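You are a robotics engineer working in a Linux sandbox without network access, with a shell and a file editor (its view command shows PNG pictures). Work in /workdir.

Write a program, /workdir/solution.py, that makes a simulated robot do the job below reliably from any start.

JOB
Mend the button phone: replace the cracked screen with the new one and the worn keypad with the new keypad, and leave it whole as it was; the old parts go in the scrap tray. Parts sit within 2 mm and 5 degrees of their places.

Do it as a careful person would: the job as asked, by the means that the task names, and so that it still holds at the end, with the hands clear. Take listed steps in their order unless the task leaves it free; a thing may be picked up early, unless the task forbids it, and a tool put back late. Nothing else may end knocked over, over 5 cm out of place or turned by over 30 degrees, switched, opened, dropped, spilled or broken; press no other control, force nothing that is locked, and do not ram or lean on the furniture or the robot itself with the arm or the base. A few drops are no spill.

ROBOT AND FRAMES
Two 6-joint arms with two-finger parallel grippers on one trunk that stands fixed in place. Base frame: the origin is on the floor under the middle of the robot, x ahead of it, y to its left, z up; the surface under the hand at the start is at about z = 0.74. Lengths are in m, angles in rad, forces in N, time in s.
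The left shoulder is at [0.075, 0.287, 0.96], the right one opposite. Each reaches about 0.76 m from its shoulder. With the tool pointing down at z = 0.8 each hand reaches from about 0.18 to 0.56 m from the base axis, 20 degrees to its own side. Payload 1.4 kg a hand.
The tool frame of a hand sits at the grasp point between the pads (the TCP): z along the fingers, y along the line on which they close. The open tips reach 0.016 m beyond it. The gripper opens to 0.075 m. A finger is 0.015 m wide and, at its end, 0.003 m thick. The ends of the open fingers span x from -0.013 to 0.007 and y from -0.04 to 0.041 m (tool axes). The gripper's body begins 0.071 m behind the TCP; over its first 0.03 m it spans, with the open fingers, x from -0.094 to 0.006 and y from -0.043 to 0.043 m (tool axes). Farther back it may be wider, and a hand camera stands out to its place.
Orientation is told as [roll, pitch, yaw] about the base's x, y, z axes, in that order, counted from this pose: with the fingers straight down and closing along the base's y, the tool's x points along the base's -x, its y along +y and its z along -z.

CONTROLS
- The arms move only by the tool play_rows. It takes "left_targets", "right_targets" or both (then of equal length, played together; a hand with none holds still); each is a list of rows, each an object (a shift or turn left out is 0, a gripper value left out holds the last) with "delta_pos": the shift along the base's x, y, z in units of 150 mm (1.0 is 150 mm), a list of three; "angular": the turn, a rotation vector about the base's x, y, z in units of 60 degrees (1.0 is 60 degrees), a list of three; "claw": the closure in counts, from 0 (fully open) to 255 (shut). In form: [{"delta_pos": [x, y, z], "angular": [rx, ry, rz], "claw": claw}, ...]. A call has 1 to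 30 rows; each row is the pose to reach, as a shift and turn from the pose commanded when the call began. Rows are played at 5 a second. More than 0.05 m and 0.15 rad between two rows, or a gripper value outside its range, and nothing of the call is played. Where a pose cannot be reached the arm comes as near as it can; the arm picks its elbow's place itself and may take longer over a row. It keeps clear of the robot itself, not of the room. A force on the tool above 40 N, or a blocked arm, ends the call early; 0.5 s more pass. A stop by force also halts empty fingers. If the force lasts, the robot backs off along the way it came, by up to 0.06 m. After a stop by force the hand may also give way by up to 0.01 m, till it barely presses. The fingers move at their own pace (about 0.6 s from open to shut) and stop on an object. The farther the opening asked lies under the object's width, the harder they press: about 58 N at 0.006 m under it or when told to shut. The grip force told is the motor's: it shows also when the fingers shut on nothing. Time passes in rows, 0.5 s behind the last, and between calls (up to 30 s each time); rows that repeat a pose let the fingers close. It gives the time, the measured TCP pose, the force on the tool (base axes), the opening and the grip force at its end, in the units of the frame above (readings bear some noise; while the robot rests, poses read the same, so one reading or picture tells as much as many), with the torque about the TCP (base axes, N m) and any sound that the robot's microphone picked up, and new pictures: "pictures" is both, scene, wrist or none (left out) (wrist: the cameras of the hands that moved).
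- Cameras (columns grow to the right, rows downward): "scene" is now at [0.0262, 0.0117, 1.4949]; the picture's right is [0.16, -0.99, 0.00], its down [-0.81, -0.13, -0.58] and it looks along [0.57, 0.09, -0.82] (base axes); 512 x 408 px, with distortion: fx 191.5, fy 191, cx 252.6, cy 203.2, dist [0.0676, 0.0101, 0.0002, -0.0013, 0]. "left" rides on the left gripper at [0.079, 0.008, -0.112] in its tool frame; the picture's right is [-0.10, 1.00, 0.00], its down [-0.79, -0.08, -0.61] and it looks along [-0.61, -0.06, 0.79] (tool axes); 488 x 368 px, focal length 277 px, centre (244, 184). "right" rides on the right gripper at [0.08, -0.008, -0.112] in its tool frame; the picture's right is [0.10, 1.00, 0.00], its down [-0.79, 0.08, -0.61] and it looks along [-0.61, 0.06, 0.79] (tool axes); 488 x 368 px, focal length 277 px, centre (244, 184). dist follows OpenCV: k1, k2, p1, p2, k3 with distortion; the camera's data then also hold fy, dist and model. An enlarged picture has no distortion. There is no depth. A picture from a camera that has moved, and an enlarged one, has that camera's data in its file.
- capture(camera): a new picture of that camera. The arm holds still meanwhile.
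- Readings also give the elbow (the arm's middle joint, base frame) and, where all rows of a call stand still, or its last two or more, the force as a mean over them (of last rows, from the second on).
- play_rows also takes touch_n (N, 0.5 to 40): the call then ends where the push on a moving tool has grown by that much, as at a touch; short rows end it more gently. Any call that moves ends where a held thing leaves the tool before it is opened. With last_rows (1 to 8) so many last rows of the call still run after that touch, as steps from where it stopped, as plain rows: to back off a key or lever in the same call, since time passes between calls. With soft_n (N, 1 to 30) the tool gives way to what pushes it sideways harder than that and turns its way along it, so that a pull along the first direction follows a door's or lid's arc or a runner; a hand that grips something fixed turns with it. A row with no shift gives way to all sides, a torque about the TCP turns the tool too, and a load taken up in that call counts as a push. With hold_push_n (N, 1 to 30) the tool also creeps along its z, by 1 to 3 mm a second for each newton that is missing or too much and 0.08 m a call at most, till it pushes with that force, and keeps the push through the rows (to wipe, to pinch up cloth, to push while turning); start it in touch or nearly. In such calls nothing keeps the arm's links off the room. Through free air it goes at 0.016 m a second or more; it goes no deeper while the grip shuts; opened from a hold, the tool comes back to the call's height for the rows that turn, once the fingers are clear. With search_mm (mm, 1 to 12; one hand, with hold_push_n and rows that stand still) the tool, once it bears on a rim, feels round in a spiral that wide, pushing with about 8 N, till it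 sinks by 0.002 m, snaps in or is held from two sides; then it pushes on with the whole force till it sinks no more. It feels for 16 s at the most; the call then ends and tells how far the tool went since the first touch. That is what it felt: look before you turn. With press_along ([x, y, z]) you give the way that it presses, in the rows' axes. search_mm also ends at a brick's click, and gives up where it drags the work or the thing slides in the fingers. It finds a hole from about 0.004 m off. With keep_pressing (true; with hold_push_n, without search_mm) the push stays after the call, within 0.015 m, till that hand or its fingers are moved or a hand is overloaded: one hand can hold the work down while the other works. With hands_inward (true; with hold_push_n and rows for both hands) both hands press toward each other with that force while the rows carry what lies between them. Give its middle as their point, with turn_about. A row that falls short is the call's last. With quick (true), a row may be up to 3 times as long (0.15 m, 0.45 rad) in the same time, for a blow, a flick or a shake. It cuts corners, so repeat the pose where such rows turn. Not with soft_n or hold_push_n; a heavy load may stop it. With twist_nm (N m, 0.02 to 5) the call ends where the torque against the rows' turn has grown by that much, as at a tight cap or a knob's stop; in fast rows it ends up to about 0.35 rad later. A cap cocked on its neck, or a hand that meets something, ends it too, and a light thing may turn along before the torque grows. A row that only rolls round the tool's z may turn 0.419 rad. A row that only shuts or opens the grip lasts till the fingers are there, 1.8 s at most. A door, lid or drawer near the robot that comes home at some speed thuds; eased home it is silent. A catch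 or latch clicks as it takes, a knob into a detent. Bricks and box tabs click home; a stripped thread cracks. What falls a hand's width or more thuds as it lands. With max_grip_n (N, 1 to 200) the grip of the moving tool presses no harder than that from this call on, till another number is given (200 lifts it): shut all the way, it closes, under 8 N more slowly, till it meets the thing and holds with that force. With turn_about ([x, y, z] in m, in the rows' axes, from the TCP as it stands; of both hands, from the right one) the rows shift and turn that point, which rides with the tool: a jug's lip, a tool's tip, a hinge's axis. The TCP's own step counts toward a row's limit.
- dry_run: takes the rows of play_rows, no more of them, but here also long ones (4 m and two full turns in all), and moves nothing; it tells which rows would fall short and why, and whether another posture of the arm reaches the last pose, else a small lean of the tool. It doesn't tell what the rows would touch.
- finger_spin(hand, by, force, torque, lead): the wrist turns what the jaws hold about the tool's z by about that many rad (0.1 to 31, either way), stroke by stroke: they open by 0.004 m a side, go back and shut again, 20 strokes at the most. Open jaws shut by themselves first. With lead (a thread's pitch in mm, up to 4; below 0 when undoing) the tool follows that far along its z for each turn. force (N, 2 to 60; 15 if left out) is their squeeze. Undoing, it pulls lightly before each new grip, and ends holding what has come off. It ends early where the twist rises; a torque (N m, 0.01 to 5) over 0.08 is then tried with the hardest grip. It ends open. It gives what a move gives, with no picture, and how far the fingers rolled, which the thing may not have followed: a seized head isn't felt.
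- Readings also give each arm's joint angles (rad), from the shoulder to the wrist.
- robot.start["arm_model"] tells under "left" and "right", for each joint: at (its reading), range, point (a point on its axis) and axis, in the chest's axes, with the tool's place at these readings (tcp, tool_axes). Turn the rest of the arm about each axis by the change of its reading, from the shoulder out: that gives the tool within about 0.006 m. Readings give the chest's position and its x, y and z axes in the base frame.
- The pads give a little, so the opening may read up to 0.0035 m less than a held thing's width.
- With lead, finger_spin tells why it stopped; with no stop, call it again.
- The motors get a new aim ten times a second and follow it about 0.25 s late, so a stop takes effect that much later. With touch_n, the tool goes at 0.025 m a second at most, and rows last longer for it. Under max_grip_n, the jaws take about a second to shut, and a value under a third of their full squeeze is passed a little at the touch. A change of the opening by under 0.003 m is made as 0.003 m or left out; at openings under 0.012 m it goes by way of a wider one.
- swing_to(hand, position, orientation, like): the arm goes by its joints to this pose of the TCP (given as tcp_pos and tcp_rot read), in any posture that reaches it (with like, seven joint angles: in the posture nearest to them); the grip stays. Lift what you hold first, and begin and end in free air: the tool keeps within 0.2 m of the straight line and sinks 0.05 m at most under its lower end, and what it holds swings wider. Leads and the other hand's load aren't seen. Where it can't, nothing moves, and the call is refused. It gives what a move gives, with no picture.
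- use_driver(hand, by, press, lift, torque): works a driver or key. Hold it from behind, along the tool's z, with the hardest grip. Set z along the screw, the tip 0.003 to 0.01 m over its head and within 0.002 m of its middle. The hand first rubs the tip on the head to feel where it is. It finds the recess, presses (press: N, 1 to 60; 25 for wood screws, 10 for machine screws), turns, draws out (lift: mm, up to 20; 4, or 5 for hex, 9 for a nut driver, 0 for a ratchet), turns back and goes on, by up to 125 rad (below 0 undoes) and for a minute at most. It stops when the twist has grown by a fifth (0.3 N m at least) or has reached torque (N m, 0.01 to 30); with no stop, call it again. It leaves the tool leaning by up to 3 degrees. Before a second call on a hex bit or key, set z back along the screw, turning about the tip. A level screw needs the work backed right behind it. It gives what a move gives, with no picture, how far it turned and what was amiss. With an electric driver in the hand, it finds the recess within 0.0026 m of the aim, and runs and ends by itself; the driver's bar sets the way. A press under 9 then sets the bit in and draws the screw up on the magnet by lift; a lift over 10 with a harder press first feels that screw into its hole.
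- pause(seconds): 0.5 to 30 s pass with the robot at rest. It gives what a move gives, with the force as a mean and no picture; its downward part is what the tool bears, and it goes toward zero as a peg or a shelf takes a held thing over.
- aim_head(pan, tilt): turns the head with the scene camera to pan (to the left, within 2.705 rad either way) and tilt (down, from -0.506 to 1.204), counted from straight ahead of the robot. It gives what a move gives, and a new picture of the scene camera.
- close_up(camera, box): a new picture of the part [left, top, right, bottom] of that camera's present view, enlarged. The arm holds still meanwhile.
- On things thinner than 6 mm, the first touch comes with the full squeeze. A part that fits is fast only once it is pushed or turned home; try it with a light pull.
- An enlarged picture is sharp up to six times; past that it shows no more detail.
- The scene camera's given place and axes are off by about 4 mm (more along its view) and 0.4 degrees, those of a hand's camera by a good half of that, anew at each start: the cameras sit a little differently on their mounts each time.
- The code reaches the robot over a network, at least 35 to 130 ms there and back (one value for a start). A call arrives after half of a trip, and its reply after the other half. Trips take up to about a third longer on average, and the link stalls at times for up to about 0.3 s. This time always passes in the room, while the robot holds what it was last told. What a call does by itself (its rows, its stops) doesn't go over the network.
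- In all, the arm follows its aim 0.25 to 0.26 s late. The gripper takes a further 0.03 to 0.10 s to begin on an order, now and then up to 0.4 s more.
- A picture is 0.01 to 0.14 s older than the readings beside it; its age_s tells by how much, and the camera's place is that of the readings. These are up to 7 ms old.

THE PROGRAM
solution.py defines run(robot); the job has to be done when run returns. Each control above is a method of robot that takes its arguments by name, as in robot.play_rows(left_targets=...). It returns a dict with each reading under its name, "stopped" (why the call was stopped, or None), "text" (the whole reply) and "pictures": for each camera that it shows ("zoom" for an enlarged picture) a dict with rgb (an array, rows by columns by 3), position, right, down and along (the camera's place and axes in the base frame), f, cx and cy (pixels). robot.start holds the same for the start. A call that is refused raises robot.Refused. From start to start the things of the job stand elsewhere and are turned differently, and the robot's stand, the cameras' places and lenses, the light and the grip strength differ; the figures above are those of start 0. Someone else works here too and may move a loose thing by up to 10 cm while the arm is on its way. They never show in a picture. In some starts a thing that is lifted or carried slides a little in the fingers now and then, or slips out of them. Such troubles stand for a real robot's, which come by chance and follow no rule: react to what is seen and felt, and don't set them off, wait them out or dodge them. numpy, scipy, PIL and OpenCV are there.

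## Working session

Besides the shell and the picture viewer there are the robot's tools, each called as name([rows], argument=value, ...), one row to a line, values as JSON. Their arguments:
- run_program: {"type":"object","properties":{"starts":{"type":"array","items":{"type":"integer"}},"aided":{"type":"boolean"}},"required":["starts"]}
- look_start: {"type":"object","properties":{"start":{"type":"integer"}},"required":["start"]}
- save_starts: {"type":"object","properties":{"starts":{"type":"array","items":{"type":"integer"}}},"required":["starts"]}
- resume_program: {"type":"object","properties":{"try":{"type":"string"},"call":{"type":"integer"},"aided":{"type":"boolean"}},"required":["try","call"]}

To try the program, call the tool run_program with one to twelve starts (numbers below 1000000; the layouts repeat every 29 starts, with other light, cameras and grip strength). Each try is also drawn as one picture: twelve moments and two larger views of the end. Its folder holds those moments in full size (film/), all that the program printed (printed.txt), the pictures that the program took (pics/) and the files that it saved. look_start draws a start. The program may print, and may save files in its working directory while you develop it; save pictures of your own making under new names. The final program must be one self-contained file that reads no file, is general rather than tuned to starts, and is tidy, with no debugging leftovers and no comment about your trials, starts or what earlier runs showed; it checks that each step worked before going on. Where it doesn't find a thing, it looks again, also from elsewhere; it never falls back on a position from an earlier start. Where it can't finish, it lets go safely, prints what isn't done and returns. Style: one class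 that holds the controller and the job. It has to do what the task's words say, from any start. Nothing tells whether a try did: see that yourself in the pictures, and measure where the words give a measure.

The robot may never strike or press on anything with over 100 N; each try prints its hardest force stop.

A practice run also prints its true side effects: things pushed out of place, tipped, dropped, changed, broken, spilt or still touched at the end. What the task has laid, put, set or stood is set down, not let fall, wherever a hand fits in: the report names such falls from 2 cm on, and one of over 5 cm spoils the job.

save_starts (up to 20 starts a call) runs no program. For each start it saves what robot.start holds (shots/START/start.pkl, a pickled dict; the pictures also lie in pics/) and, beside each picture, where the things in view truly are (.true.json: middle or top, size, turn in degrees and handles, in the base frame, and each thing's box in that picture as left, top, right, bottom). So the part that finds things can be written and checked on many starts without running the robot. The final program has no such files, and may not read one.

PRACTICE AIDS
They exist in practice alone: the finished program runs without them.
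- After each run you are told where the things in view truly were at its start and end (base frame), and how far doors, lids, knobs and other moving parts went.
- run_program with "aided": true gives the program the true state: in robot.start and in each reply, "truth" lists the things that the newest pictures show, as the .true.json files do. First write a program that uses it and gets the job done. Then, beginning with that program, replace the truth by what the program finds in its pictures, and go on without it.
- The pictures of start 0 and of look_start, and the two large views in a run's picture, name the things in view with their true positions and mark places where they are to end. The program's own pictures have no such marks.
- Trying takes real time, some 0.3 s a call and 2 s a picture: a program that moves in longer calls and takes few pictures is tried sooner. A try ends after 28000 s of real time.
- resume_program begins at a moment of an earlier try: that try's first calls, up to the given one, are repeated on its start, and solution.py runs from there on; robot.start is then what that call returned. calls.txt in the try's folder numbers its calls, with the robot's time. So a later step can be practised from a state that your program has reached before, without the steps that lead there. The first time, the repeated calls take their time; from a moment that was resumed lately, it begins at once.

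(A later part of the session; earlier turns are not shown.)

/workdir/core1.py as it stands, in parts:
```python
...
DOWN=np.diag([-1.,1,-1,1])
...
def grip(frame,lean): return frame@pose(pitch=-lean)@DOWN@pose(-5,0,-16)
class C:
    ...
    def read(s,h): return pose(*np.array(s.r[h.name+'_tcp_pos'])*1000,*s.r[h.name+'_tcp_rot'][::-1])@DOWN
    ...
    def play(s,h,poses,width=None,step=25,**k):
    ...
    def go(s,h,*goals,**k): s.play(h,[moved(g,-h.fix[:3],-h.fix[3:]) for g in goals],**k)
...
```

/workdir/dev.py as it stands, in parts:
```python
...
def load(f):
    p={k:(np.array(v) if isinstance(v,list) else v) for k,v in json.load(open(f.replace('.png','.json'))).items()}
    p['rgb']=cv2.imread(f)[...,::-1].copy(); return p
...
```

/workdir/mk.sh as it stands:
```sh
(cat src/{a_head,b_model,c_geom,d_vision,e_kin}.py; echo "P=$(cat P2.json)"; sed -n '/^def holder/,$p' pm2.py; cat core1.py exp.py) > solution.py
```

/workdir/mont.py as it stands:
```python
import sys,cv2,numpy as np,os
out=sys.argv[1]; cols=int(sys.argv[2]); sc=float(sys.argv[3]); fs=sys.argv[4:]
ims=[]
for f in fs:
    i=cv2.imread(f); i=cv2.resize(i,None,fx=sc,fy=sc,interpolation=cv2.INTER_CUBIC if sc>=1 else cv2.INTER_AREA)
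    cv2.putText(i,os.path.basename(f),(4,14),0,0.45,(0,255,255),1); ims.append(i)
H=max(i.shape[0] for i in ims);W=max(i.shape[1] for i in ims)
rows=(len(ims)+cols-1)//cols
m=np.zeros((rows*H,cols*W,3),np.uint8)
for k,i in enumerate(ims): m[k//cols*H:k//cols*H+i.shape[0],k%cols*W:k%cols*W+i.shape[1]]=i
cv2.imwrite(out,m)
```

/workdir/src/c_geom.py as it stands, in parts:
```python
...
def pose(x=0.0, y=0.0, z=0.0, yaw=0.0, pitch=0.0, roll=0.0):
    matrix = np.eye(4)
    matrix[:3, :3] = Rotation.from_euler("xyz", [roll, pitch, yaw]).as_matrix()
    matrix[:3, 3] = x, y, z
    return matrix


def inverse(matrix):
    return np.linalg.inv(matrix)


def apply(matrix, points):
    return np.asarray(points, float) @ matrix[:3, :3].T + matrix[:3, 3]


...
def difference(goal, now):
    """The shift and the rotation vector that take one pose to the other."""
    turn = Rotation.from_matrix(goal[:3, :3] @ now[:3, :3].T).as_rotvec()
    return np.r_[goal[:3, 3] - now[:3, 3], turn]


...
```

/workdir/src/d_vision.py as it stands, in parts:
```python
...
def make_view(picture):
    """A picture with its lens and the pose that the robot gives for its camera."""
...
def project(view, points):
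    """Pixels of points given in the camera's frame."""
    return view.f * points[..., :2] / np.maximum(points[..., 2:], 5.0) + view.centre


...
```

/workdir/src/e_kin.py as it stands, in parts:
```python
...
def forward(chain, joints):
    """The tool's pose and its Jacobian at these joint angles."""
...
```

View /workdir/v/m.png

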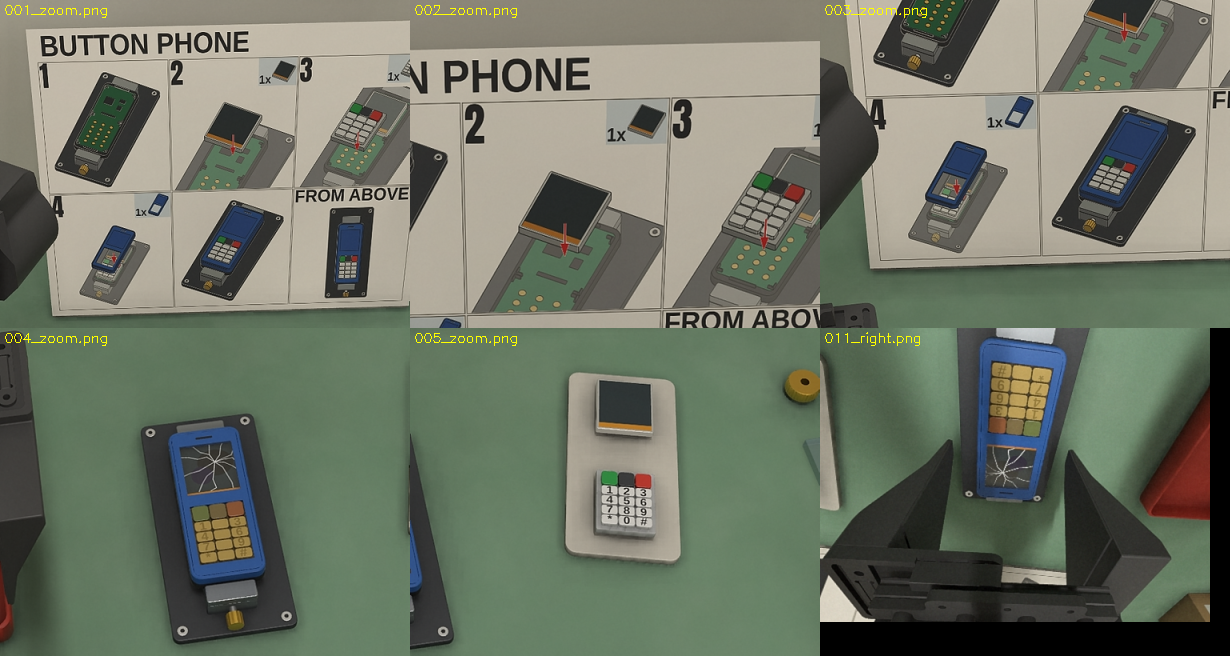

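```bash
cd /workdir && cat > exp.py <<'E'
def run(robot):
    s=C(robot); h=s.H['right']; l=s.H['left']
    s.go(l,pose(270,400,980,.3)@DOWN); s.go(h,pose(270,-400,980,-.3)@DOWN)
    r=robot.aim_head(pan=0,tilt=1.05); v=make_view(r['pictures']['scene']); s.r=r
    for y in (230,-270):
        u,w=project(v,apply(inverse(v.camera),[440,y,740])); a=.33*v.f; b=a*408/512
        robot.close_up(camera='scene',box=[int(u-a),int(w-b),int(u+a),int(w+b)])
    c=np.array(s.T['scrap tray']['centre'])*1000 if 'scrap tray' in s.T else None
    if c is not None:
        s.go(l,grip(pose(c[0]-40,c[1],830),.2),pictures='wrist')
E
bash mk.sh
```

```text
(no output)
```

run_program(starts=[1,2,3,6,8,11,12,14], aided=true)

```text
start 1: the program ran to its end; ended at 10 s after 6 calls; force stops 0; side effects: none; picture: runs/010_start1/film.png
truly, at the start (base frame, m): new screen middle [0.455, -0.23, 0.756], turned -115.0 degrees; new keypad middle [0.379, -0.194, 0.757], turned -115.0 degrees; front shell middle [0.47, -0.03, 0.77], turned -90.0 degrees; cracked screen middle [0.496, -0.03, 0.769], turned -90.0 degrees; worn keypad middle [0.444, -0.03, 0.77], turned -90.0 degrees; mend scrap top [0.475, 0.17, 0.744], turned -90.0 degrees; small parts mat middle [0.417, -0.212, 0.746], turned -115.0 degrees; scrap tray middle [0.475, 0.17, 0.752], turned -90.0 degrees; thumb nut middle [0.547, -0.37, 0.747], turned 0.0 degrees; press plate middle [0.445, -0.442, 0.756], turned -90.0 degrees; thumb nut middle [0.547, -0.425, 0.747], turned 0.0 degrees; leaflet middle [0.706, -0.162, 0.873], turned -86.0 degrees; thumb nut middle [0.547, -0.48, 0.747], turned 0.0 degrees
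truly, at the end (base frame, m): new screen middle [0.455, -0.23, 0.756], turned -115.0 degrees; new keypad middle [0.379, -0.194, 0.757], turned -115.0 degrees; front shell middle [0.47, -0.03, 0.77], turned -90.0 degrees; cracked screen middle [0.496, -0.03, 0.769], turned -90.0 degrees; worn keypad middle [0.444, -0.03, 0.77], turned -90.0 degrees; mend scrap top [0.475, 0.17, 0.744], turned -90.0 degrees; scrap tray middle [0.475, 0.17, 0.752], turned -90.0 degrees; press plate middle [0.445, -0.442, 0.756], turned -90.0 degrees; small parts mat middle [0.417, -0.212, 0.746], turned -115.0 degrees; thumb nut middle [0.547, -0.425, 0.747], turned 0.0 degrees; thumb nut middle [0.547, -0.37, 0.747], turned 0.0 degrees; thumb nut middle [0.547, -0.48, 0.747], turned 0.0 degrees; press base middle [0.445, -0.65, 0.767], turned -90.0 degrees; thumb nut middle [0.547, -0.535, 0.747], turned 0.0 degrees; leaflet middle [0.706, -0.162, 0.873], turned -86.0 degrees; keypads carton middle [0.815, 0.4, 0.79], turned -86.0 degrees

start 2: the program ran to its end; ended at 11 s after 6 calls; force stops 0; side effects: none; picture: runs/010_start2/film.png
truly, at the start (base frame, m): new screen middle [0.522, -0.204, 0.756], turned -88.0 degrees; new keypad middle [0.438, -0.206, 0.757], turned -88.0 degrees; front shell middle [0.47, -0.03, 0.77], turned -90.0 degrees; cracked screen middle [0.496, -0.03, 0.769], turned -90.0 degrees; worn keypad middle [0.444, -0.03, 0.77], turned -90.0 degrees; mend scrap top [0.475, 0.17, 0.744], turned -90.0 degrees; small parts mat middle [0.48, -0.205, 0.746], turned -88.0 degrees; scrap tray middle [0.475, 0.17, 0.752], turned -90.0 degrees; press plate middle [0.445, -0.442, 0.756], turned -90.0 degrees; thumb nut middle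 [0.547, -0.37, 0.747], turned 0.0 degrees
truly, at the end (base frame, m): new screen middle [0.522, -0.204, 0.756], turned -88.0 degrees; new keypad middle [0.438, -0.206, 0.757], turned -88.0 degrees; front shell middle [0.47, -0.03, 0.77], turned -90.0 degrees; cracked screen middle [0.496, -0.03, 0.769], turned -90.0 degrees; worn keypad middle [0.444, -0.03, 0.77], turned -90.0 degrees; mend scrap top [0.475, 0.17, 0.744], turned -90.0 degrees; scrap tray middle [0.475, 0.17, 0.752], turned -90.0 degrees; press plate middle [0.445, -0.442, 0.756], turned -90.0 degrees; leaflet middle [0.768, 0.073, 0.873], turned -82.0 degrees; thumb nut middle [0.547, -0.425, 0.747], turned 0.0 degrees; thumb nut middle [0.547, -0.37, 0.747], turned 0.0 degrees; small parts mat middle [0.48, -0.205, 0.746], turned -88.0 degrees; thumb nut middle [0.547, -0.48, 0.747], turned 0.0 degrees; press base middle [0.445, -0.65, 0.767], turned -90.0 degrees; thumb nut middle [0.547, -0.535, 0.747], turned 0.0 degrees

start 3: the program ran to its end; ended at 11 s after 6 calls; force stops 0; side effects: none; picture: runs/010_start3/film.png
truly, at the start (base frame, m): new screen middle [0.55, -0.328, 0.756], turned -110.0 degrees; new keypad middle [0.471, -0.298, 0.757], turned -110.0 degrees; front shell middle [0.47, -0.13, 0.77], turned -90.0 degrees; cracked screen middle [0.496, -0.13, 0.769], turned -90.0 degrees; worn keypad middle [0.444, -0.13, 0.77], turned -90.0 degrees; mend scrap top [0.475, 0.07, 0.744], turned -90.0 degrees; scrap tray middle [0.475, 0.07, 0.752], turned -90.0 degrees; press plate middle [0.445, -0.542, 0.756], turned -90.0 degrees; press base middle [0.445, -0.75, 0.767], turned -90.0 degrees; thumb nut middle [0.547, -0.525, 0.747], turned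 0.0 degrees; thumb nut middle [0.547, -0.47, 0.747], turned 0.0 degrees; thumb nut middle [0.547, -0.58, 0.747], turned 0.0 degrees; thumb nut middle [0.547, -0.635, 0.747], turned 0.0 degrees; small parts mat middle [0.511, -0.313, 0.746], turned -110.0 degrees
truly, at the end (base frame, m): new screen middle [0.55, -0.328, 0.756], turned -110.0 degrees; new keypad middle [0.471, -0.298, 0.757], turned -110.0 degrees; front shell middle [0.47, -0.13, 0.77], turned -90.0 degrees; cracked screen middle [0.496, -0.13, 0.769], turned -90.0 degrees; worn keypad middle [0.444, -0.13, 0.77], turned -90.0 degrees; mend scrap top [0.475, 0.07, 0.744], turned -90.0 degrees; scrap tray middle [0.475, 0.07, 0.752], turned -90.0 degrees; press plate middle [0.445, -0.542, 0.756], turned -90.0 degrees; small parts mat middle [0.511, -0.313, 0.746], turned -110.0 degrees; leaflet middle [0.773, -0.045, 0.873], turned -92.0 degrees; thumb nut middle [0.547, -0.47, 0.747], turned 0.0 degrees; thumb nut middle [0.547, -0.525, 0.747], turned 0.0 degrees; thumb nut middle [0.547, -0.58, 0.747], turned 0.0 degrees; keypads carton middle [0.815, 0.3, 0.79], turned -86.0 degrees

start 6: the program ran to its end; ended at 10 s after 6 calls; force stops 0; side effects: none; picture: runs/010_start6/film.png
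truly, at the start (base frame, m): new screen middle [0.392, -0.159, 0.756], turned -62.0 degrees; new keypad middle [0.318, -0.198, 0.757], turned -62.0 degrees; front shell middle [0.47, -0.03, 0.77], turned -90.0 degrees; cracked screen middle [0.496, -0.03, 0.769], turned -90.0 degrees; worn keypad middle [0.444, -0.03, 0.77], turned -90.0 degrees; mend scrap top [0.475, 0.17, 0.744], turned -90.0 degrees; small parts mat middle [0.355, -0.178, 0.746], turned -62.0 degrees; scrap tray middle [0.475, 0.17, 0.752], turned -90.0 degrees; press plate middle [0.445, -0.442, 0.756], turned -90.0 degrees; thumb nut middle [0.547, -0.425, 0.747], turned 0.0 degrees; leaflet middle [0.673, 0.066, 0.873], turned -89.0 degrees; thumb nut middle [0.547, -0.48, 0.747], turned 0.0 degrees
truly, at the end (base frame, m): new screen middle [0.392, -0.159, 0.756], turned -62.0 degrees; new keypad middle [0.318, -0.198, 0.757], turned -62.0 degrees; front shell middle [0.47, -0.03, 0.77], turned -90.0 degrees; cracked screen middle [0.496, -0.03, 0.769], turned -90.0 degrees; worn keypad middle [0.444, -0.03, 0.77], turned -90.0 degrees; mend scrap top [0.475, 0.17, 0.744], turned -90.0 degrees; scrap tray middle [0.475, 0.17, 0.752], turned -90.0 degrees; leaflet middle [0.673, 0.066, 0.873], turned -89.0 degrees; press plate middle [0.445, -0.442, 0.756], turned -90.0 degrees; small parts mat middle [0.355, -0.178, 0.746], turned -62.0 degrees; thumb nut middle [0.547, -0.37, 0.747], turned 0.0 degrees; thumb nut middle [0.547, -0.425, 0.747], turned 0.0 degrees; thumb nut middle [0.547, -0.48, 0.747], turned 0.0 degrees; press base middle [0.445, -0.65, 0.767], turned -90.0 degrees; thumb nut middle [0.547, -0.535, 0.747], turned 0.0 degrees; keypads carton middle [0.815, 0.4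, 0.79], turned -86.0 degrees

start 8: the program ran to its end; ended at 11 s after 6 calls; force stops 0; side effects: none; picture: runs/010_start8/film.png
truly, at the start (base frame, m): new screen middle [0.535, -0.35, 0.756], turned -111.0 degrees; new keypad middle [0.457, -0.32, 0.757], turned -111.0 degrees; front shell middle [0.47, -0.13, 0.77], turned -90.0 degrees; cracked screen middle [0.496, -0.13, 0.769], turned -90.0 degrees; worn keypad middle [0.444, -0.13, 0.77], turned -90.0 degrees; mend scrap top [0.475, 0.07, 0.744], turned -90.0 degrees; scrap tray middle [0.475, 0.07, 0.752], turned -90.0 degrees; press plate middle [0.445, -0.542, 0.756], turned -90.0 degrees; press base middle [0.445, -0.75, 0.767], turned -90.0 degrees; thumb nut middle [0.547, -0.525, 0.747], turned 0.0 degrees; thumb nut middle [0.547, -0.47, 0.747], turned 0.0 degrees; small parts mat middle [0.496, -0.335, 0.746], turned -111.0 degrees; thumb nut middle [0.547, -0.58, 0.747], turned 0.0 degrees; thumb nut middle [0.547, -0.635, 0.747], turned 0.0 degrees
truly, at the end (base frame, m): new screen middle [0.535, -0.35, 0.756], turned -111.0 degrees; new keypad middle [0.457, -0.32, 0.757], turned -111.0 degrees; front shell middle [0.47, -0.13, 0.77], turned -90.0 degrees; cracked screen middle [0.496, -0.13, 0.769], turned -90.0 degrees; worn keypad middle [0.444, -0.13, 0.77], turned -90.0 degrees; mend scrap top [0.475, 0.07, 0.744], turned -90.0 degrees; scrap tray middle [0.475, 0.07, 0.752], turned -90.0 degrees; leaflet middle [0.741, -0.055, 0.873], turned -98.0 degrees; press plate middle [0.445, -0.542, 0.756], turned -90.0 degrees; small parts mat middle [0.496, -0.335, 0.746], turned -111.0 degrees; thumb nut middle [0.547, -0.47, 0.747], turned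 0.0 degrees; thumb nut middle [0.547, -0.525, 0.747], turned 0.0 degrees; thumb nut middle [0.547, -0.58, 0.747], turned 0.0 degrees; keypads carton middle [0.815, 0.3, 0.79], turned -86.0 degrees

start 11: the program ran to its end; ended at 10 s after 6 calls; force stops 0; side effects: none; picture: runs/010_start11/film.png
truly, at the start (base frame, m): new screen middle [0.477, -0.161, 0.756], turned -78.0 degrees; new keypad middle [0.394, -0.177, 0.757], turned -78.0 degrees; front shell middle [0.52, 0.02, 0.77], turned -90.0 degrees; cracked screen middle [0.546, 0.02, 0.769], turned -90.0 degrees; worn keypad middle [0.494, 0.02, 0.77], turned -90.0 degrees; mend scrap top [0.525, 0.22, 0.744], turned -90.0 degrees; small parts mat middle [0.436, -0.169, 0.746], turned -78.0 degrees; scrap tray middle [0.525, 0.22, 0.752], turned -90.0 degrees; press plate middle [0.495, -0.392, 0.756], turned -90.0 degrees; thumb nut middle [0.597, -0.32, 0.747], turned 0.0 degrees; thumb nut middle [0.597, -0.375, 0.747], turned 0.0 degrees; leaflet middle [0.734, 0.096, 0.873], turned -93.0 degrees
truly, at the end (base frame, m): new screen middle [0.477, -0.161, 0.756], turned -78.0 degrees; new keypad middle [0.394, -0.177, 0.757], turned -78.0 degrees; front shell middle [0.52, 0.02, 0.77], turned -90.0 degrees; cracked screen middle [0.546, 0.02, 0.769], turned -90.0 degrees; worn keypad middle [0.494, 0.02, 0.77], turned -90.0 degrees; mend scrap top [0.525, 0.22, 0.744], turned -90.0 degrees; scrap tray middle [0.525, 0.22, 0.752], turned -90.0 degrees; leaflet middle [0.734, 0.096, 0.873], turned -93.0 degrees; press plate middle [0.495, -0.392, 0.756], turned -90.0 degrees; small parts mat middle [0.436, -0.169, 0.746], turned -78.0 degrees; press base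 middle [0.495, -0.6, 0.767], turned -90.0 degrees; thumb nut middle [0.597, -0.375, 0.747], turned 0.0 degrees; thumb nut middle [0.597, -0.43, 0.747], turned 0.0 degrees; thumb nut middle [0.597, -0.32, 0.747], turned 0.0 degrees; thumb nut middle [0.597, -0.485, 0.747], turned 0.0 degrees; keypads carton middle [0.865, 0.45, 0.79], turned -86.0 degrees

start 12: the program ran to its end; ended at 8 s after 6 calls; force stops 0; side effects: none; picture: runs/010_start12/film.png
truly, at the start (base frame, m): new screen middle [0.536, -0.114, 0.756], turned -68.0 degrees; new keypad middle [0.457, -0.145, 0.757], turned -68.0 degrees; front shell middle [0.52, 0.07, 0.77], turned -90.0 degrees; cracked screen middle [0.546, 0.07, 0.769], turned -90.0 degrees; worn keypad middle [0.494, 0.07, 0.77], turned -90.0 degrees; mend scrap top [0.525, 0.27, 0.744], turned -90.0 degrees; scrap tray middle [0.525, 0.27, 0.752], turned -90.0 degrees; press base middle [0.495, -0.55, 0.767], turned -90.0 degrees; press plate middle [0.495, -0.342, 0.756], turned -90.0 degrees; thumb nut middle [0.597, -0.435, 0.747], turned 0.0 degrees; thumb nut middle [0.597, -0.38, 0.747], turned 0.0 degrees; thumb nut middle [0.597, -0.325, 0.747], turned 0.0 degrees; glued phone middle [0.47, -0.74, 0.745], turned -90.0 degrees; thumb nut middle [0.597, -0.27, 0.747], turned 0.0 degrees; small parts mat middle [0.497, -0.13, 0.746], turned -68.0 degrees
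truly, at the end (base frame, m): new screen middle [0.536, -0.114, 0.756], turned -68.0 degrees; new keypad middle [0.457, -0.145, 0.757], turned -68.0 degrees; front shell middle [0.52, 0.07, 0.77], turned -90.0 degrees; cracked screen middle [0.546, 0.07, 0.769], turned -90.0 degrees; worn keypad middle [0.494, 0.07, 0.77], turned -90.0 degrees; mend scrap top [0.525, 0.27, 0.744], turned -90.0 degrees; scrap tray middle [0.525, 0.27, 0.752], turned -90.0 degrees; press plate middle [0.495, -0.342, 0.756], turned -90.0 degrees; press base middle [0.495, -0.55, 0.767], turned -90.0 degrees; leaflet middle [0.835, 0.18, 0.873], turned -83.0 degrees; thumb nut middle [0.597, -0.38, 0.747], turned 0.0 degrees; thumb nut middle [0.597, -0.435, 0.747], turned 0.0 degrees; thumb nut middle [0.597, -0.325, 0.747], turned 0.0 degrees; small parts mat middle [0.497, -0.13, 0.746], turned -68.0 degrees; thumb nut middle [0.597, -0.27, 0.747], turned 0.0 degrees; keypads carton middle [0.865, 0.5, 0.79], turned -86.0 degrees

start 14: the program ran to its end; ended at 10 s after 6 calls; force stops 0; side effects: none; picture: runs/010_start14/film.png
truly, at the start (base frame, m): new screen middle [0.433, -0.118, 0.756], turned -73.0 degrees; new keypad middle [0.353, -0.143, 0.757], turned -73.0 degrees; front shell middle [0.52, 0.02, 0.77], turned -90.0 degrees; cracked screen middle [0.546, 0.02, 0.769], turned -90.0 degrees; worn keypad middle [0.494, 0.02, 0.77], turned -90.0 degrees; mend scrap top [0.525, 0.22, 0.744], turned -90.0 degrees; small parts mat middle [0.393, -0.13, 0.746], turned -73.0 degrees; scrap tray middle [0.525, 0.22, 0.752], turned -90.0 degrees; press plate middle [0.495, -0.392, 0.756], turned -90.0 degrees; thumb nut middle [0.597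, -0.32, 0.747], turned 0.0 degrees; thumb nut middle [0.597, -0.375, 0.747], turned 0.0 degrees
truly, at the end (base frame, m): new screen middle [0.433, -0.118, 0.756], turned -73.0 degrees; new keypad middle [0.353, -0.143, 0.757], turned -73.0 degrees; front shell middle [0.52, 0.02, 0.77], turned -90.0 degrees; cracked screen middle [0.546, 0.02, 0.769], turned -90.0 degrees; worn keypad middle [0.494, 0.02, 0.77], turned -90.0 degrees; mend scrap top [0.525, 0.22, 0.744], turned -90.0 degrees; scrap tray middle [0.525, 0.22, 0.752], turned -90.0 degrees; press plate middle [0.495, -0.392, 0.756], turned -90.0 degrees; small parts mat middle [0.393, -0.13, 0.746], turned -73.0 degrees; press base middle [0.495, -0.6, 0.767], turned -90.0 degrees; leaflet middle [0.792, -0.027, 0.873], turned -73.0 degrees; thumb nut middle [0.597, -0.375, 0.747], turned 0.0 degrees; thumb nut middle [0.597, -0.43, 0.747], turned 0.0 degrees; thumb nut middle [0.597, -0.32, 0.747], turned 0.0 degrees; thumb nut middle [0.597, -0.485, 0.747], turned 0.0 degrees; keypads carton middle [0.865, 0.45, 0.79], turned -86.0 degrees
```

```bash
cd /workdir && ls runs/010_start6/pics | grep png; cat runs/010_start6/pics/004_zoom.json; python3 mont.py v/m.png 3 0.8 runs/010_start{6,8}/pics/{004_zoom,005_zoom,006_left}.png
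```

```text
000_left.png
000_right.png
000_scene.png
004_scene.png
005_zoom.png
006_zoom.png
007_left.pngcat: runs/010_start6/pics/004_zoom.json: No such file or directory
[ WARN:0@0.007] global loadsave.cpp:275 findDecoder imread_('runs/010_start6/pics/004_zoom.png'): can't open/read file: check file path/integrity
Traceback (most recent call last):
  File "/workdir/mont.py", line 5, in <module>
    i=cv2.imread(f); i=cv2.resize(i,None,fx=sc,fy=sc,interpolation=cv2.INTER_CUBIC if sc>=1 else cv2.INTER_AREA)
                       ~~~~~~~~~~^^^^^^^^^^^^^^^^^^^^^^^^^^^^^^^^^^^^^^^^^^^^^^^^^^^^^^^^^^^^^^^^^^^^^^^^^^^^^^^
cv2.error: OpenCV(4.12.0) /io/opencv/modules/imgproc/src/resize.cpp:4208: error: (-215:Assertion failed) !ssize.empty() in function 'resize'
```

View /workdir/v/m.png

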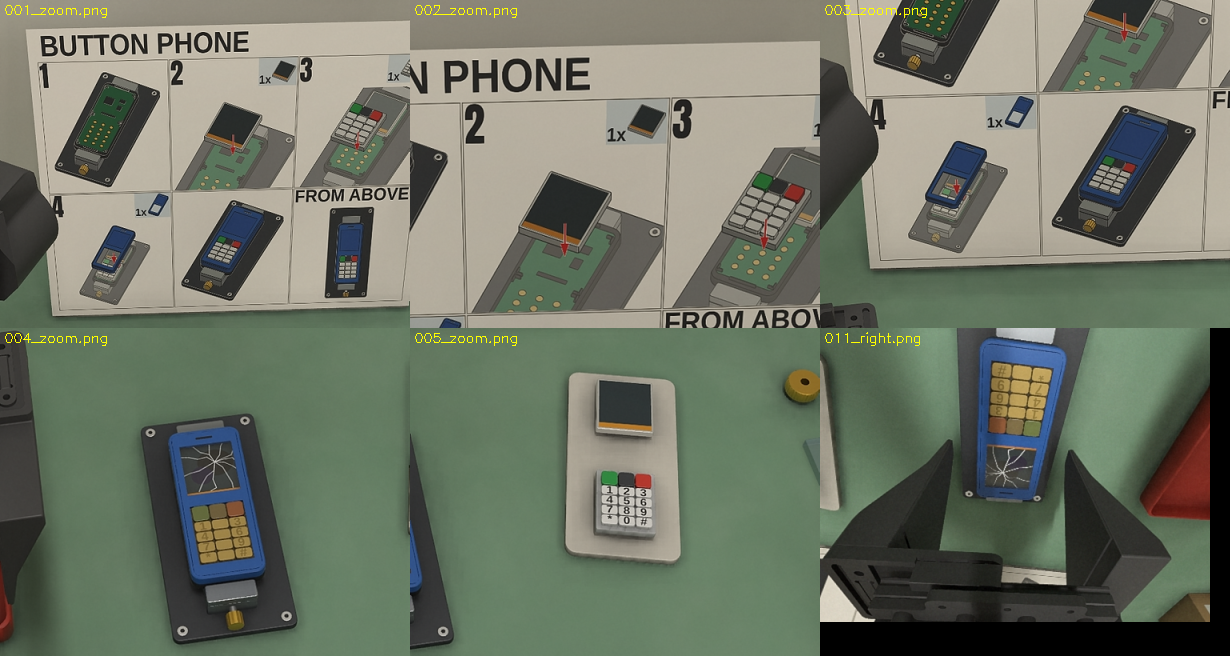

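```bash
cd /workdir && cat runs/010_start6/pics/005_zoom.json; python3 mont.py v/m.png 3 0.75 runs/010_start{6,8}/pics/{005_zoom,006_zoom,007_left}.png
```

```text
{"position": [0.0209, 0.0, 1.4881], "right": [0.0011, -1.0, 0.0], "down": [-0.869, -0.001, -0.4948], "along": [0.4948, 0.0006, -0.869], "f": 785.1, "cx": 464.1, "cy": 203.4, "age_s": 0.034}
```

View /workdir/v/m.png

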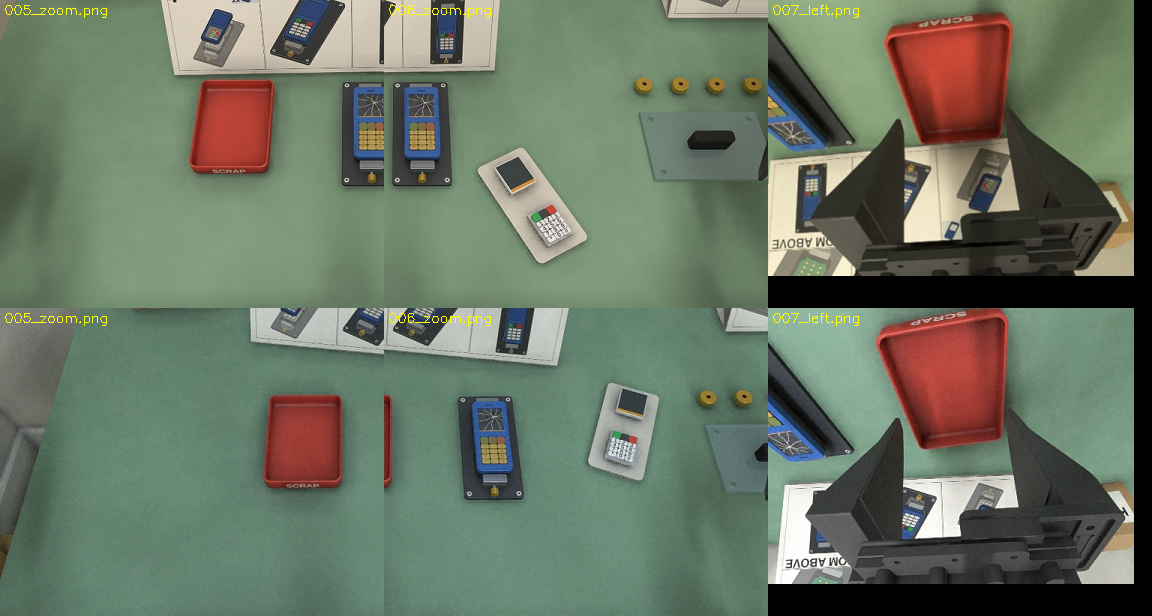

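```bash
cd /workdir && cat > t9.py <<'E'
import pickle,numpy as np,cv2
im=np.full((2*300,3*400,3),255,np.uint8)
for run,col in (('009_start10',(200,0,0)),('009_start5',(0,0,200))):
    D=pickle.load(open(f'runs/{run}/data.pkl','rb'))
    for j in range(6):
        ox,oy=j%3*400+200,j//3*300+150
        cv2.line(im,(ox-190,oy),(ox+190,oy),(180,180,180));cv2.line(im,(ox,oy-140),(ox,oy+140),(180,180,180));cv2.putText(im,f'j{j}',(ox-190,oy-120),0,.6,(0,0,0))
        for k in (-10,-5,5,10): cv2.line(im,(ox-190,oy-k*9),(ox+190,oy-k*9),(230,230,230)); cv2.line(im,(ox+k*12,oy-140),(ox+k*12,oy+140),(230,230,230))
        for q,qc,qn,q2,rows,hold in D:
            cv2.circle(im,(int(ox+np.clip((q2-q)[j]*12000,-190,190)),int(oy-np.clip((qn-q2)[j]*9000,-145,145))),2,col,-1)
cv2.imwrite('v/m.png',im)
E
python3 t9.py
```

```text
(no output)
```

View /workdir/v/m.png

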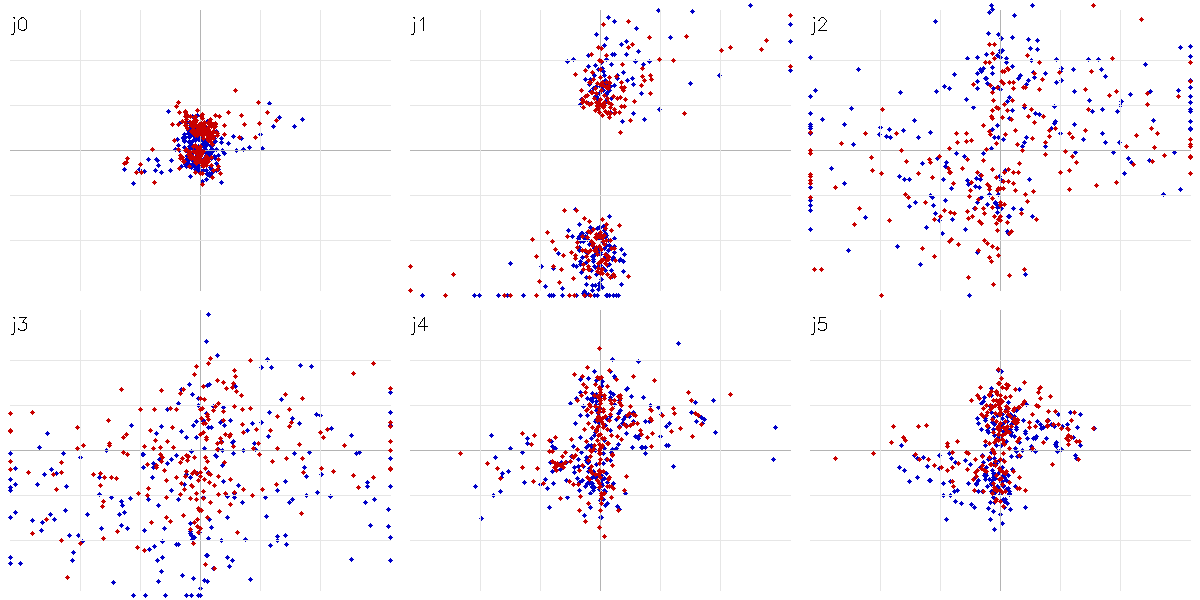

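```bash
cd /workdir && cat > t9.py <<'E'
import pickle,numpy as np,cv2
im=np.full((6*150,1200,3),255,np.uint8)
for r,run in enumerate(('009_start10','009_start5')):
    D=pickle.load(open(f'runs/{run}/data.pkl','rb'))
    for j in range(6):
        oy=j*150+75
        cv2.line(im,(0,oy),(1200,oy),(180,180,180));cv2.putText(im,f'j{j}',(0,oy-50),0,.6,(0,0,0))
        for i,(q,qc,qn,q2,rows,hold) in enumerate(D):
            m=(q2-q)[j]*1000
            cv2.circle(im,(int(20+r*600+i*570/len(D)),int(oy-np.clip((qn-q2)[j]*4000,-72,72))),2,(0,0,220) if m>1.5 else (220,0,0) if m<-1.5 else (170,170,170),-1)
cv2.imwrite('v/m.png',im)
E
python3 t9.py; sed -n 20,23p runs/009_start10/calls.txt | cut -c1-700
```

```text
20 25.6 s play_rows
21 26.6 s play_rows
22 27.6 s play_rows
23 28.6 s play_rows
```

View /workdir/v/m.png

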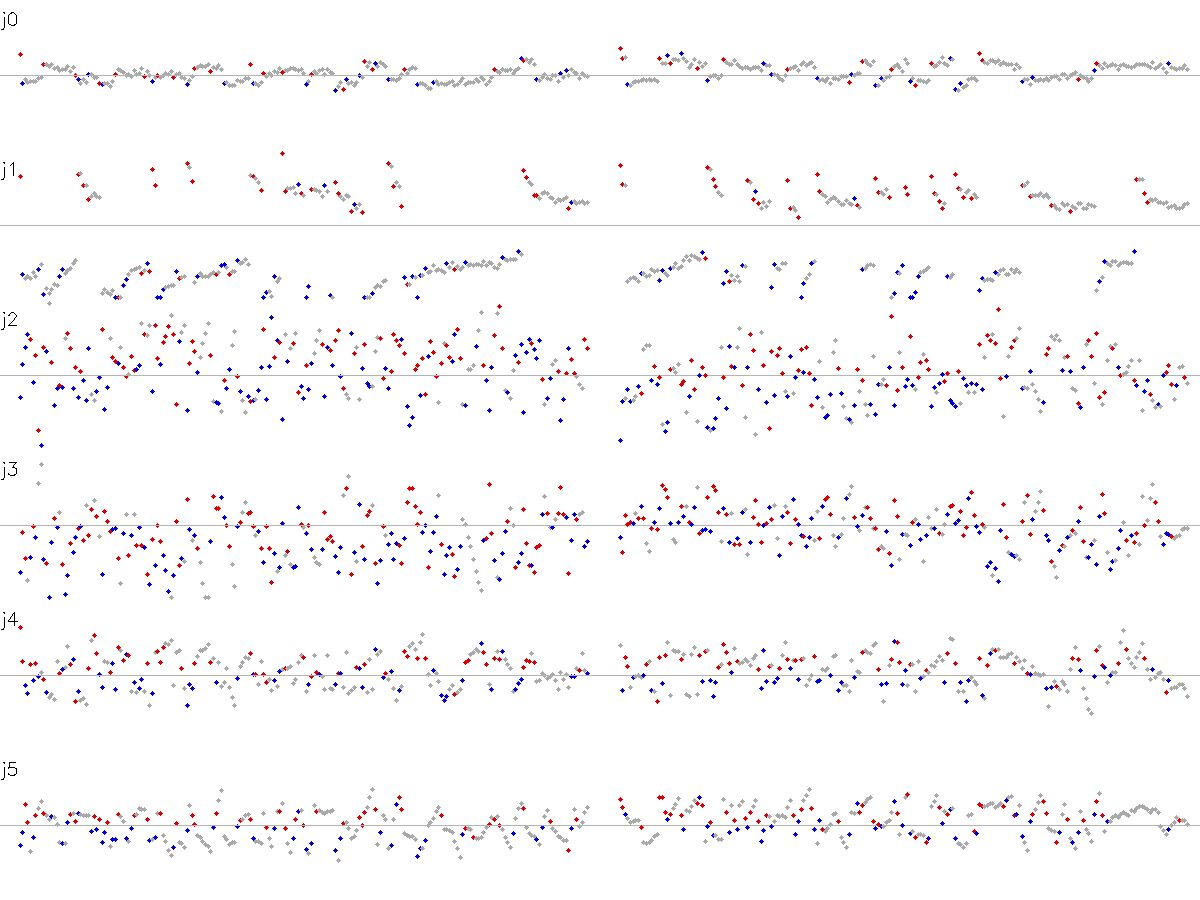

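```bash
cd /workdir && cat > exp.py <<'E'
def run(robot):
    s=C(robot); h=s.H['right']; l=s.H['left']; Ph=pose(470,-60,740); lean=.2
    s.go(l,pose(280,400,980)@DOWN); s.go(h,grip(Ph@pose(0,0,90),lean)); s.r=robot.pause(seconds=1)
    data=[]
    for j,st in ((3,1.5),(4,1.5),(1,3),(2,1.5),(0,1)):
        q0=s.q(h); s.play(h,[forward(h.chain,q0)[0]]*2)
        for k in list(range(9))+list(range(7,-9,-1))+list(range(-7,1)):
            qn=q0.copy(); qn[j]+=k*st/1000; s.play(h,[forward(h.chain,qn)[0]]*2)
            data.append((j,k*st,(s.q(h)-q0)*1000,difference(s.read(h),forward(h.chain,q0)[0])))
    pickle.dump(data,open('data.pkl','wb'))
E
bash mk.sh; cat > t9.py <<'E'
import pickle,numpy as np,cv2,sys
D=pickle.load(open(sys.argv[1]+'/data.pkl','rb'))
im=np.full((6*130,1100,3),255,np.uint8)
for j in range(6):
    oy=j*130+65
    cv2.line(im,(0,oy),(1200,oy),(180,180,180));cv2.putText(im,f'j{j}',(0,oy-40),0,.6,(0,0,0))
    sc=2.5 if j==1 else 5
    for i,(jj,c,q,d) in enumerate(D):
        x=int(30+i*1050/len(D))
        if jj==j: cv2.circle(im,(x,int(oy-c*sc)),2,(170,170,170),-1)
        cv2.circle(im,(x,int(oy-q[j]*sc)),2,(0,0,220),-1)
cv2.imwrite('v/m.png',im)
E
```

```text
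(no output)
```

run_program(starts=[2], aided=true)

```text
start 2: the program ran to its end; ended at 174 s after 173 calls; force stops 0; side effects: none; picture: runs/011_start2/film.png
truly, at the start (base frame, m): new screen middle [0.522, -0.204, 0.756], turned -88.0 degrees; new keypad middle [0.438, -0.206, 0.757], turned -88.0 degrees; front shell middle [0.47, -0.03, 0.77], turned -90.0 degrees; cracked screen middle [0.496, -0.03, 0.769], turned -90.0 degrees; worn keypad middle [0.444, -0.03, 0.77], turned -90.0 degrees; mend scrap top [0.475, 0.17, 0.744], turned -90.0 degrees; small parts mat middle [0.48, -0.205, 0.746], turned -88.0 degrees; scrap tray middle [0.475, 0.17, 0.752], turned -90.0 degrees; press plate middle [0.445, -0.442, 0.756], turned -90.0 degrees; thumb nut middle [0.547, -0.37, 0.747], turned 0.0 degrees
truly, at the end (base frame, m): new screen middle [0.522, -0.204, 0.756], turned -88.0 degrees; new keypad middle [0.438, -0.206, 0.757], turned -88.0 degrees; front shell middle [0.47, -0.03, 0.77], turned -90.0 degrees; cracked screen middle [0.496, -0.03, 0.769], turned -90.0 degrees; worn keypad middle [0.444, -0.03, 0.77], turned -90.0 degrees; mend scrap top [0.475, 0.17, 0.744], turned -90.0 degrees; small parts mat middle [0.48, -0.205, 0.746], turned -88.0 degrees; scrap tray middle [0.475, 0.17, 0.752], turned -90.0 degrees; leaflet middle [0.768, 0.073, 0.873], turned -82.0 degrees; thumb nut middle [0.547, -0.37, 0.747], turned 0.0 degrees; thumb nut middle [0.547, -0.425, 0.747], turned 0.0 degrees; press plate middle [0.445, -0.442, 0.756], turned -90.0 degrees
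```

```bash
cd /workdir && python3 t9.py runs/011_start2
```

```text
(no output)
```

View /workdir/v/m.png

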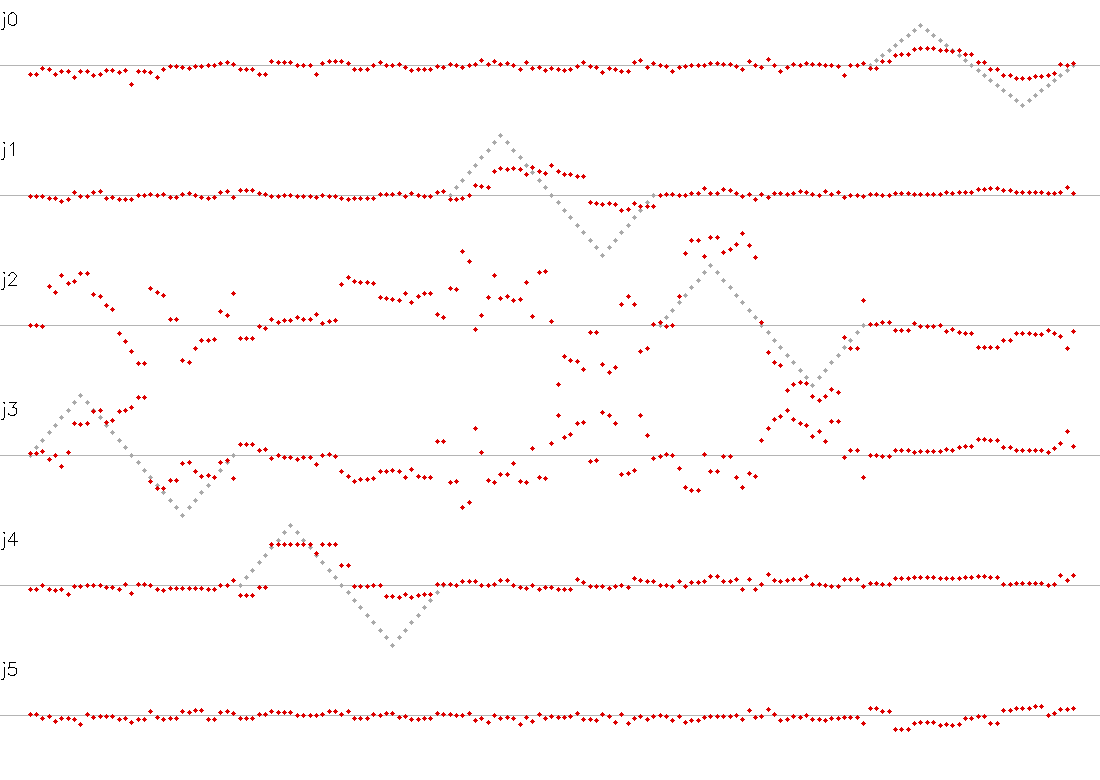

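```bash
cd /workdir && python3 -c "
import pickle,numpy as np
np.set_printoptions(precision=1,suppress=True,linewidth=200,sign=' ',floatmode='fixed')
D=pickle.load(open('runs/011_start2/data.pkl','rb'))
for j,c,q,d in D[:33]+D[33:52]+D[66:80]: print(j,'%5.1f'%c,q[1:5],d[:3],d[3:5]*1000)
"
```

```text
3   0.0 [-0.6 -0.1  0.2 -0.8] [ 0.4 -0.6  0.3] [ 1.0 -0.0]
3   1.5 [-0.6 -0.1  0.2 -0.8] [ 0.4 -0.6  0.3] [ 1.0 -0.0]
3   3.0 [-0.5 -0.2  0.7 -0.1] [ 0.1 -0.3  0.3] [-0.0 -0.0]
3   4.5 [-1.4  7.6 -1.0 -0.8] [-1.4 -1.1 -1.3] [-1.9  5.0]
3   6.0 [-1.2  6.5 -0.1 -1.0] [-1.1 -1.5 -1.1] [-1.9  5.0]
3   7.5 [-2.5 10.0 -2.3 -0.9] [-1.5 -1.4 -1.4] [-1.9  5.0]
3   9.0 [-1.7  8.3  0.5 -1.9] [-1.8 -1.4 -1.3] [-1.9  7.0]
3  10.5 [ 1.1  8.7  6.2 -0.2] [-3.0 -3.0 -2.7] [-7.8 14.0]
3  12.0 [-0.5 10.4  6.0 -0.4] [-3.5 -2.7 -2.4] [-7.8 14.0]
3  10.5 [-0.5 10.4  6.2 -0.1] [-3.5 -2.7 -2.4] [-7.8 14.0]
3   9.0 [ 1.1  6.2  8.7 -0.2] [-3.0 -2.8 -2.1] [-7.8 14.0]
3   7.5 [ 1.4  5.7  8.9 -0.1] [-3.0 -2.7 -2.1] [-7.8 14.0]
3   6.0 [-1.6  4.0  6.5 -0.6] [-2.0 -1.6 -0.3] [-3.9  8.0]
3   4.5 [-1.2  3.2  6.9 -0.6] [-1.9 -1.6 -0.3] [-3.9  8.0]
3   3.0 [-1.7 -1.8  8.7 -0.9] [-1.0 -1.2  1.2] [-1.9  5.0]
3   1.5 [-1.9 -3.4  8.8  0.1] [-0.6 -1.0  1.7] [-1.9  3.0]
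3   0.0 [-1.7 -5.4  9.5 -1.8] [ 0.2 -1.7  2.1] [ 0.0  3.0]
3  -1.5 [-0.2 -7.8 11.4  0.1] [-0.2 -0.9  2.0] [-1.9  3.0]
3  -3.0 [-0.2 -7.8 11.4  0.1] [-0.2 -0.9  2.0] [-1.9  3.0]
3  -4.5 [ 0.4  7.3 -5.4 -0.0] [-0.3 -1.0 -2.0] [-1.0  2.0]
3  -6.0 [-0.3  6.5 -6.8 -1.0] [ 0.4 -1.0 -1.5] [ 1.0 -0.0]
3  -7.5 [ 0.3  6.0 -6.8 -1.0] [ 0.1 -0.3 -1.6] [ 1.0 -0.0]
3  -9.0 [-1.0  1.1 -5.1 -0.7] [ 0.9  0.5  0.2] [ 2.9 -4.0]
3 -10.5 [-1.0  1.1 -5.1 -0.7] [ 0.9  0.5  0.2] [ 2.9 -4.0]
3 -12.0 [ 0.3 -7.1 -1.6 -0.7] [ 2.1  1.1  1.7] [ 4.9 -7.0]
3 -10.5 [ 0.5 -7.4 -1.5 -0.7] [ 2.2  1.0  1.7] [ 4.9 -7.0]
3  -9.0 [-0.4 -4.7 -3.3 -0.6] [ 1.9  1.1  1.4] [ 4.9 -7.0]
3  -7.5 [-1.0 -3.2 -4.2 -0.7] [ 1.8  1.0  1.3] [ 4.9 -7.0]
3  -6.0 [-1.2 -3.1 -4.2 -1.0] [ 1.7  1.1  1.4] [ 4.9 -7.0]
3  -4.5 [-1.2 -2.9 -4.5 -1.0] [ 1.7  1.1  1.3] [ 4.9 -7.0]
3  -3.0 [ 1.2  2.7 -1.6 -0.0] [-0.5 -0.1 -1.2] [-1.0  2.0]
3  -1.5 [ 1.3  2.0 -1.0 -0.0] [-0.5 -0.0 -1.1] [-1.0  2.0]
3   0.0 [-1.1  6.3 -4.7  0.9] [-0.4 -0.3 -1.1] [-1.0  0.0]
4   0.0 [ 1.8 -2.8  2.2 -2.0] [ 0.1 -0.1 -0.1] [ 1.0  2.0]
4   1.5 [ 1.8 -2.8  2.2 -2.0] [ 0.1 -0.1 -0.1] [ 1.0  2.0]
4   3.0 [ 1.8 -2.8  2.2 -2.0] [ 0.1 -0.1 -0.1] [ 1.0  2.0]
4   4.5 [ 0.4 -0.4  0.8 -0.5] [ 0.3 -0.8 -0.1] [ 0.0  1.0]
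4   6.0 [ 0.3 -0.6  1.2 -0.5] [ 0.3 -0.8 -0.0] [ 0.0  1.0]
4   7.5 [-0.5  1.2 -0.7  8.2] [ 0.4 -0.9 -0.1] [-6.9 -4.0]
4   9.0 [-0.4  0.6 -0.2  8.1] [ 0.5 -1.0 -0.0] [-6.9 -4.0]
4  10.5 [-0.4  0.9 -0.5  8.1] [ 0.5 -1.0 -0.1] [-6.9 -4.0]
4  12.0 [-0.4  0.9 -0.5  8.1] [ 0.5 -1.0 -0.1] [-6.9 -4.0]
4  10.5 [-0.7  1.4 -0.9  8.0] [ 0.6 -1.3 -0.1] [-6.9 -4.0]
4   9.0 [-0.7  1.2 -0.5  8.0] [ 0.6 -1.3 -0.0] [-6.9 -4.0]
4   7.5 [-0.7  1.2 -0.5  8.0] [ 0.6 -1.3 -0.0] [-6.9 -4.0]
4   6.0 [-1.2  2.0 -1.9  6.3] [ 1.0 -1.7 -0.0] [-4.9 -4.0]
4   4.5 [-0.3  0.3 -0.1  8.1] [ 0.6 -1.1 -0.0] [-6.9 -4.0]
4   3.0 [-0.7  0.6  0.0  8.2] [ 0.4 -0.9  0.1] [-6.9 -4.0]
4   1.5 [-0.6  0.9 -0.3  8.2] [ 0.4 -0.9 -0.0] [-6.9 -4.0]
4   0.0 [-1.5  8.1 -3.3  3.8] [-1.0 -0.9 -1.4] [-4.9  1.0]
4  -1.5 [-1.8  9.5 -4.4  3.9] [-1.0 -1.1 -1.6] [-4.9  1.0]
4  -3.0 [-1.3  8.8 -5.3 -0.3] [-0.7 -0.9 -1.6] [-1.0  2.0]
1   0.0 [-1.9  7.4 -5.5  0.0] [-0.5 -0.2 -1.0] [-0.0  0.0]
1   3.0 [-1.7  7.0 -5.4 -0.0] [-0.4 -0.3 -1.0] [-0.0  0.0]
1   6.0 [ -1.5  14.8 -10.5   0.7] [-1.1 -1.0 -3.0] [-2.0  2.0]
1   9.0 [-0.4 12.7 -9.6  0.8] [-1.0 -0.7 -3.0] [-2.0  2.0]
1  12.0 [ 4.0 -0.8  5.3  0.7] [-1.3 -0.8 -1.6] [-4.9  7.0]
1  15.0 [ 3.3  1.9  0.5 -0.0] [-1.1 -0.2 -2.0] [-2.9  5.0]
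1  18.0 [ 3.2  5.5 -5.2 -0.0] [-0.6 -0.3 -2.8] [-2.0  3.0]
1  21.0 [ 9.3 10.0 -5.5  0.1] [-2.4 -1.0 -6.7] [-6.8 12.0]
1  24.0 [10.5  5.3 -3.8  0.9] [-1.5 -1.0 -6.1] [-6.8 10.0]
1  21.0 [10.3  5.7 -4.0  1.0] [-1.6 -0.9 -6.1] [-6.8 10.0]
1  18.0 [10.6  4.8 -1.7 -0.1] [-1.9 -1.1 -6.0] [-6.8 12.0]
1  15.0 [10.3  5.0 -5.2 -0.5] [-1.0 -1.0 -5.9] [-4.9  9.0]
1  12.0 [ 8.2  8.5 -5.5 -0.8] [-1.9 -0.7 -5.8] [-4.9 10.0]
1   9.0 [10.8  1.6  1.3 -0.2] [-1.6 -1.3 -5.3] [-6.8 12.0]
```

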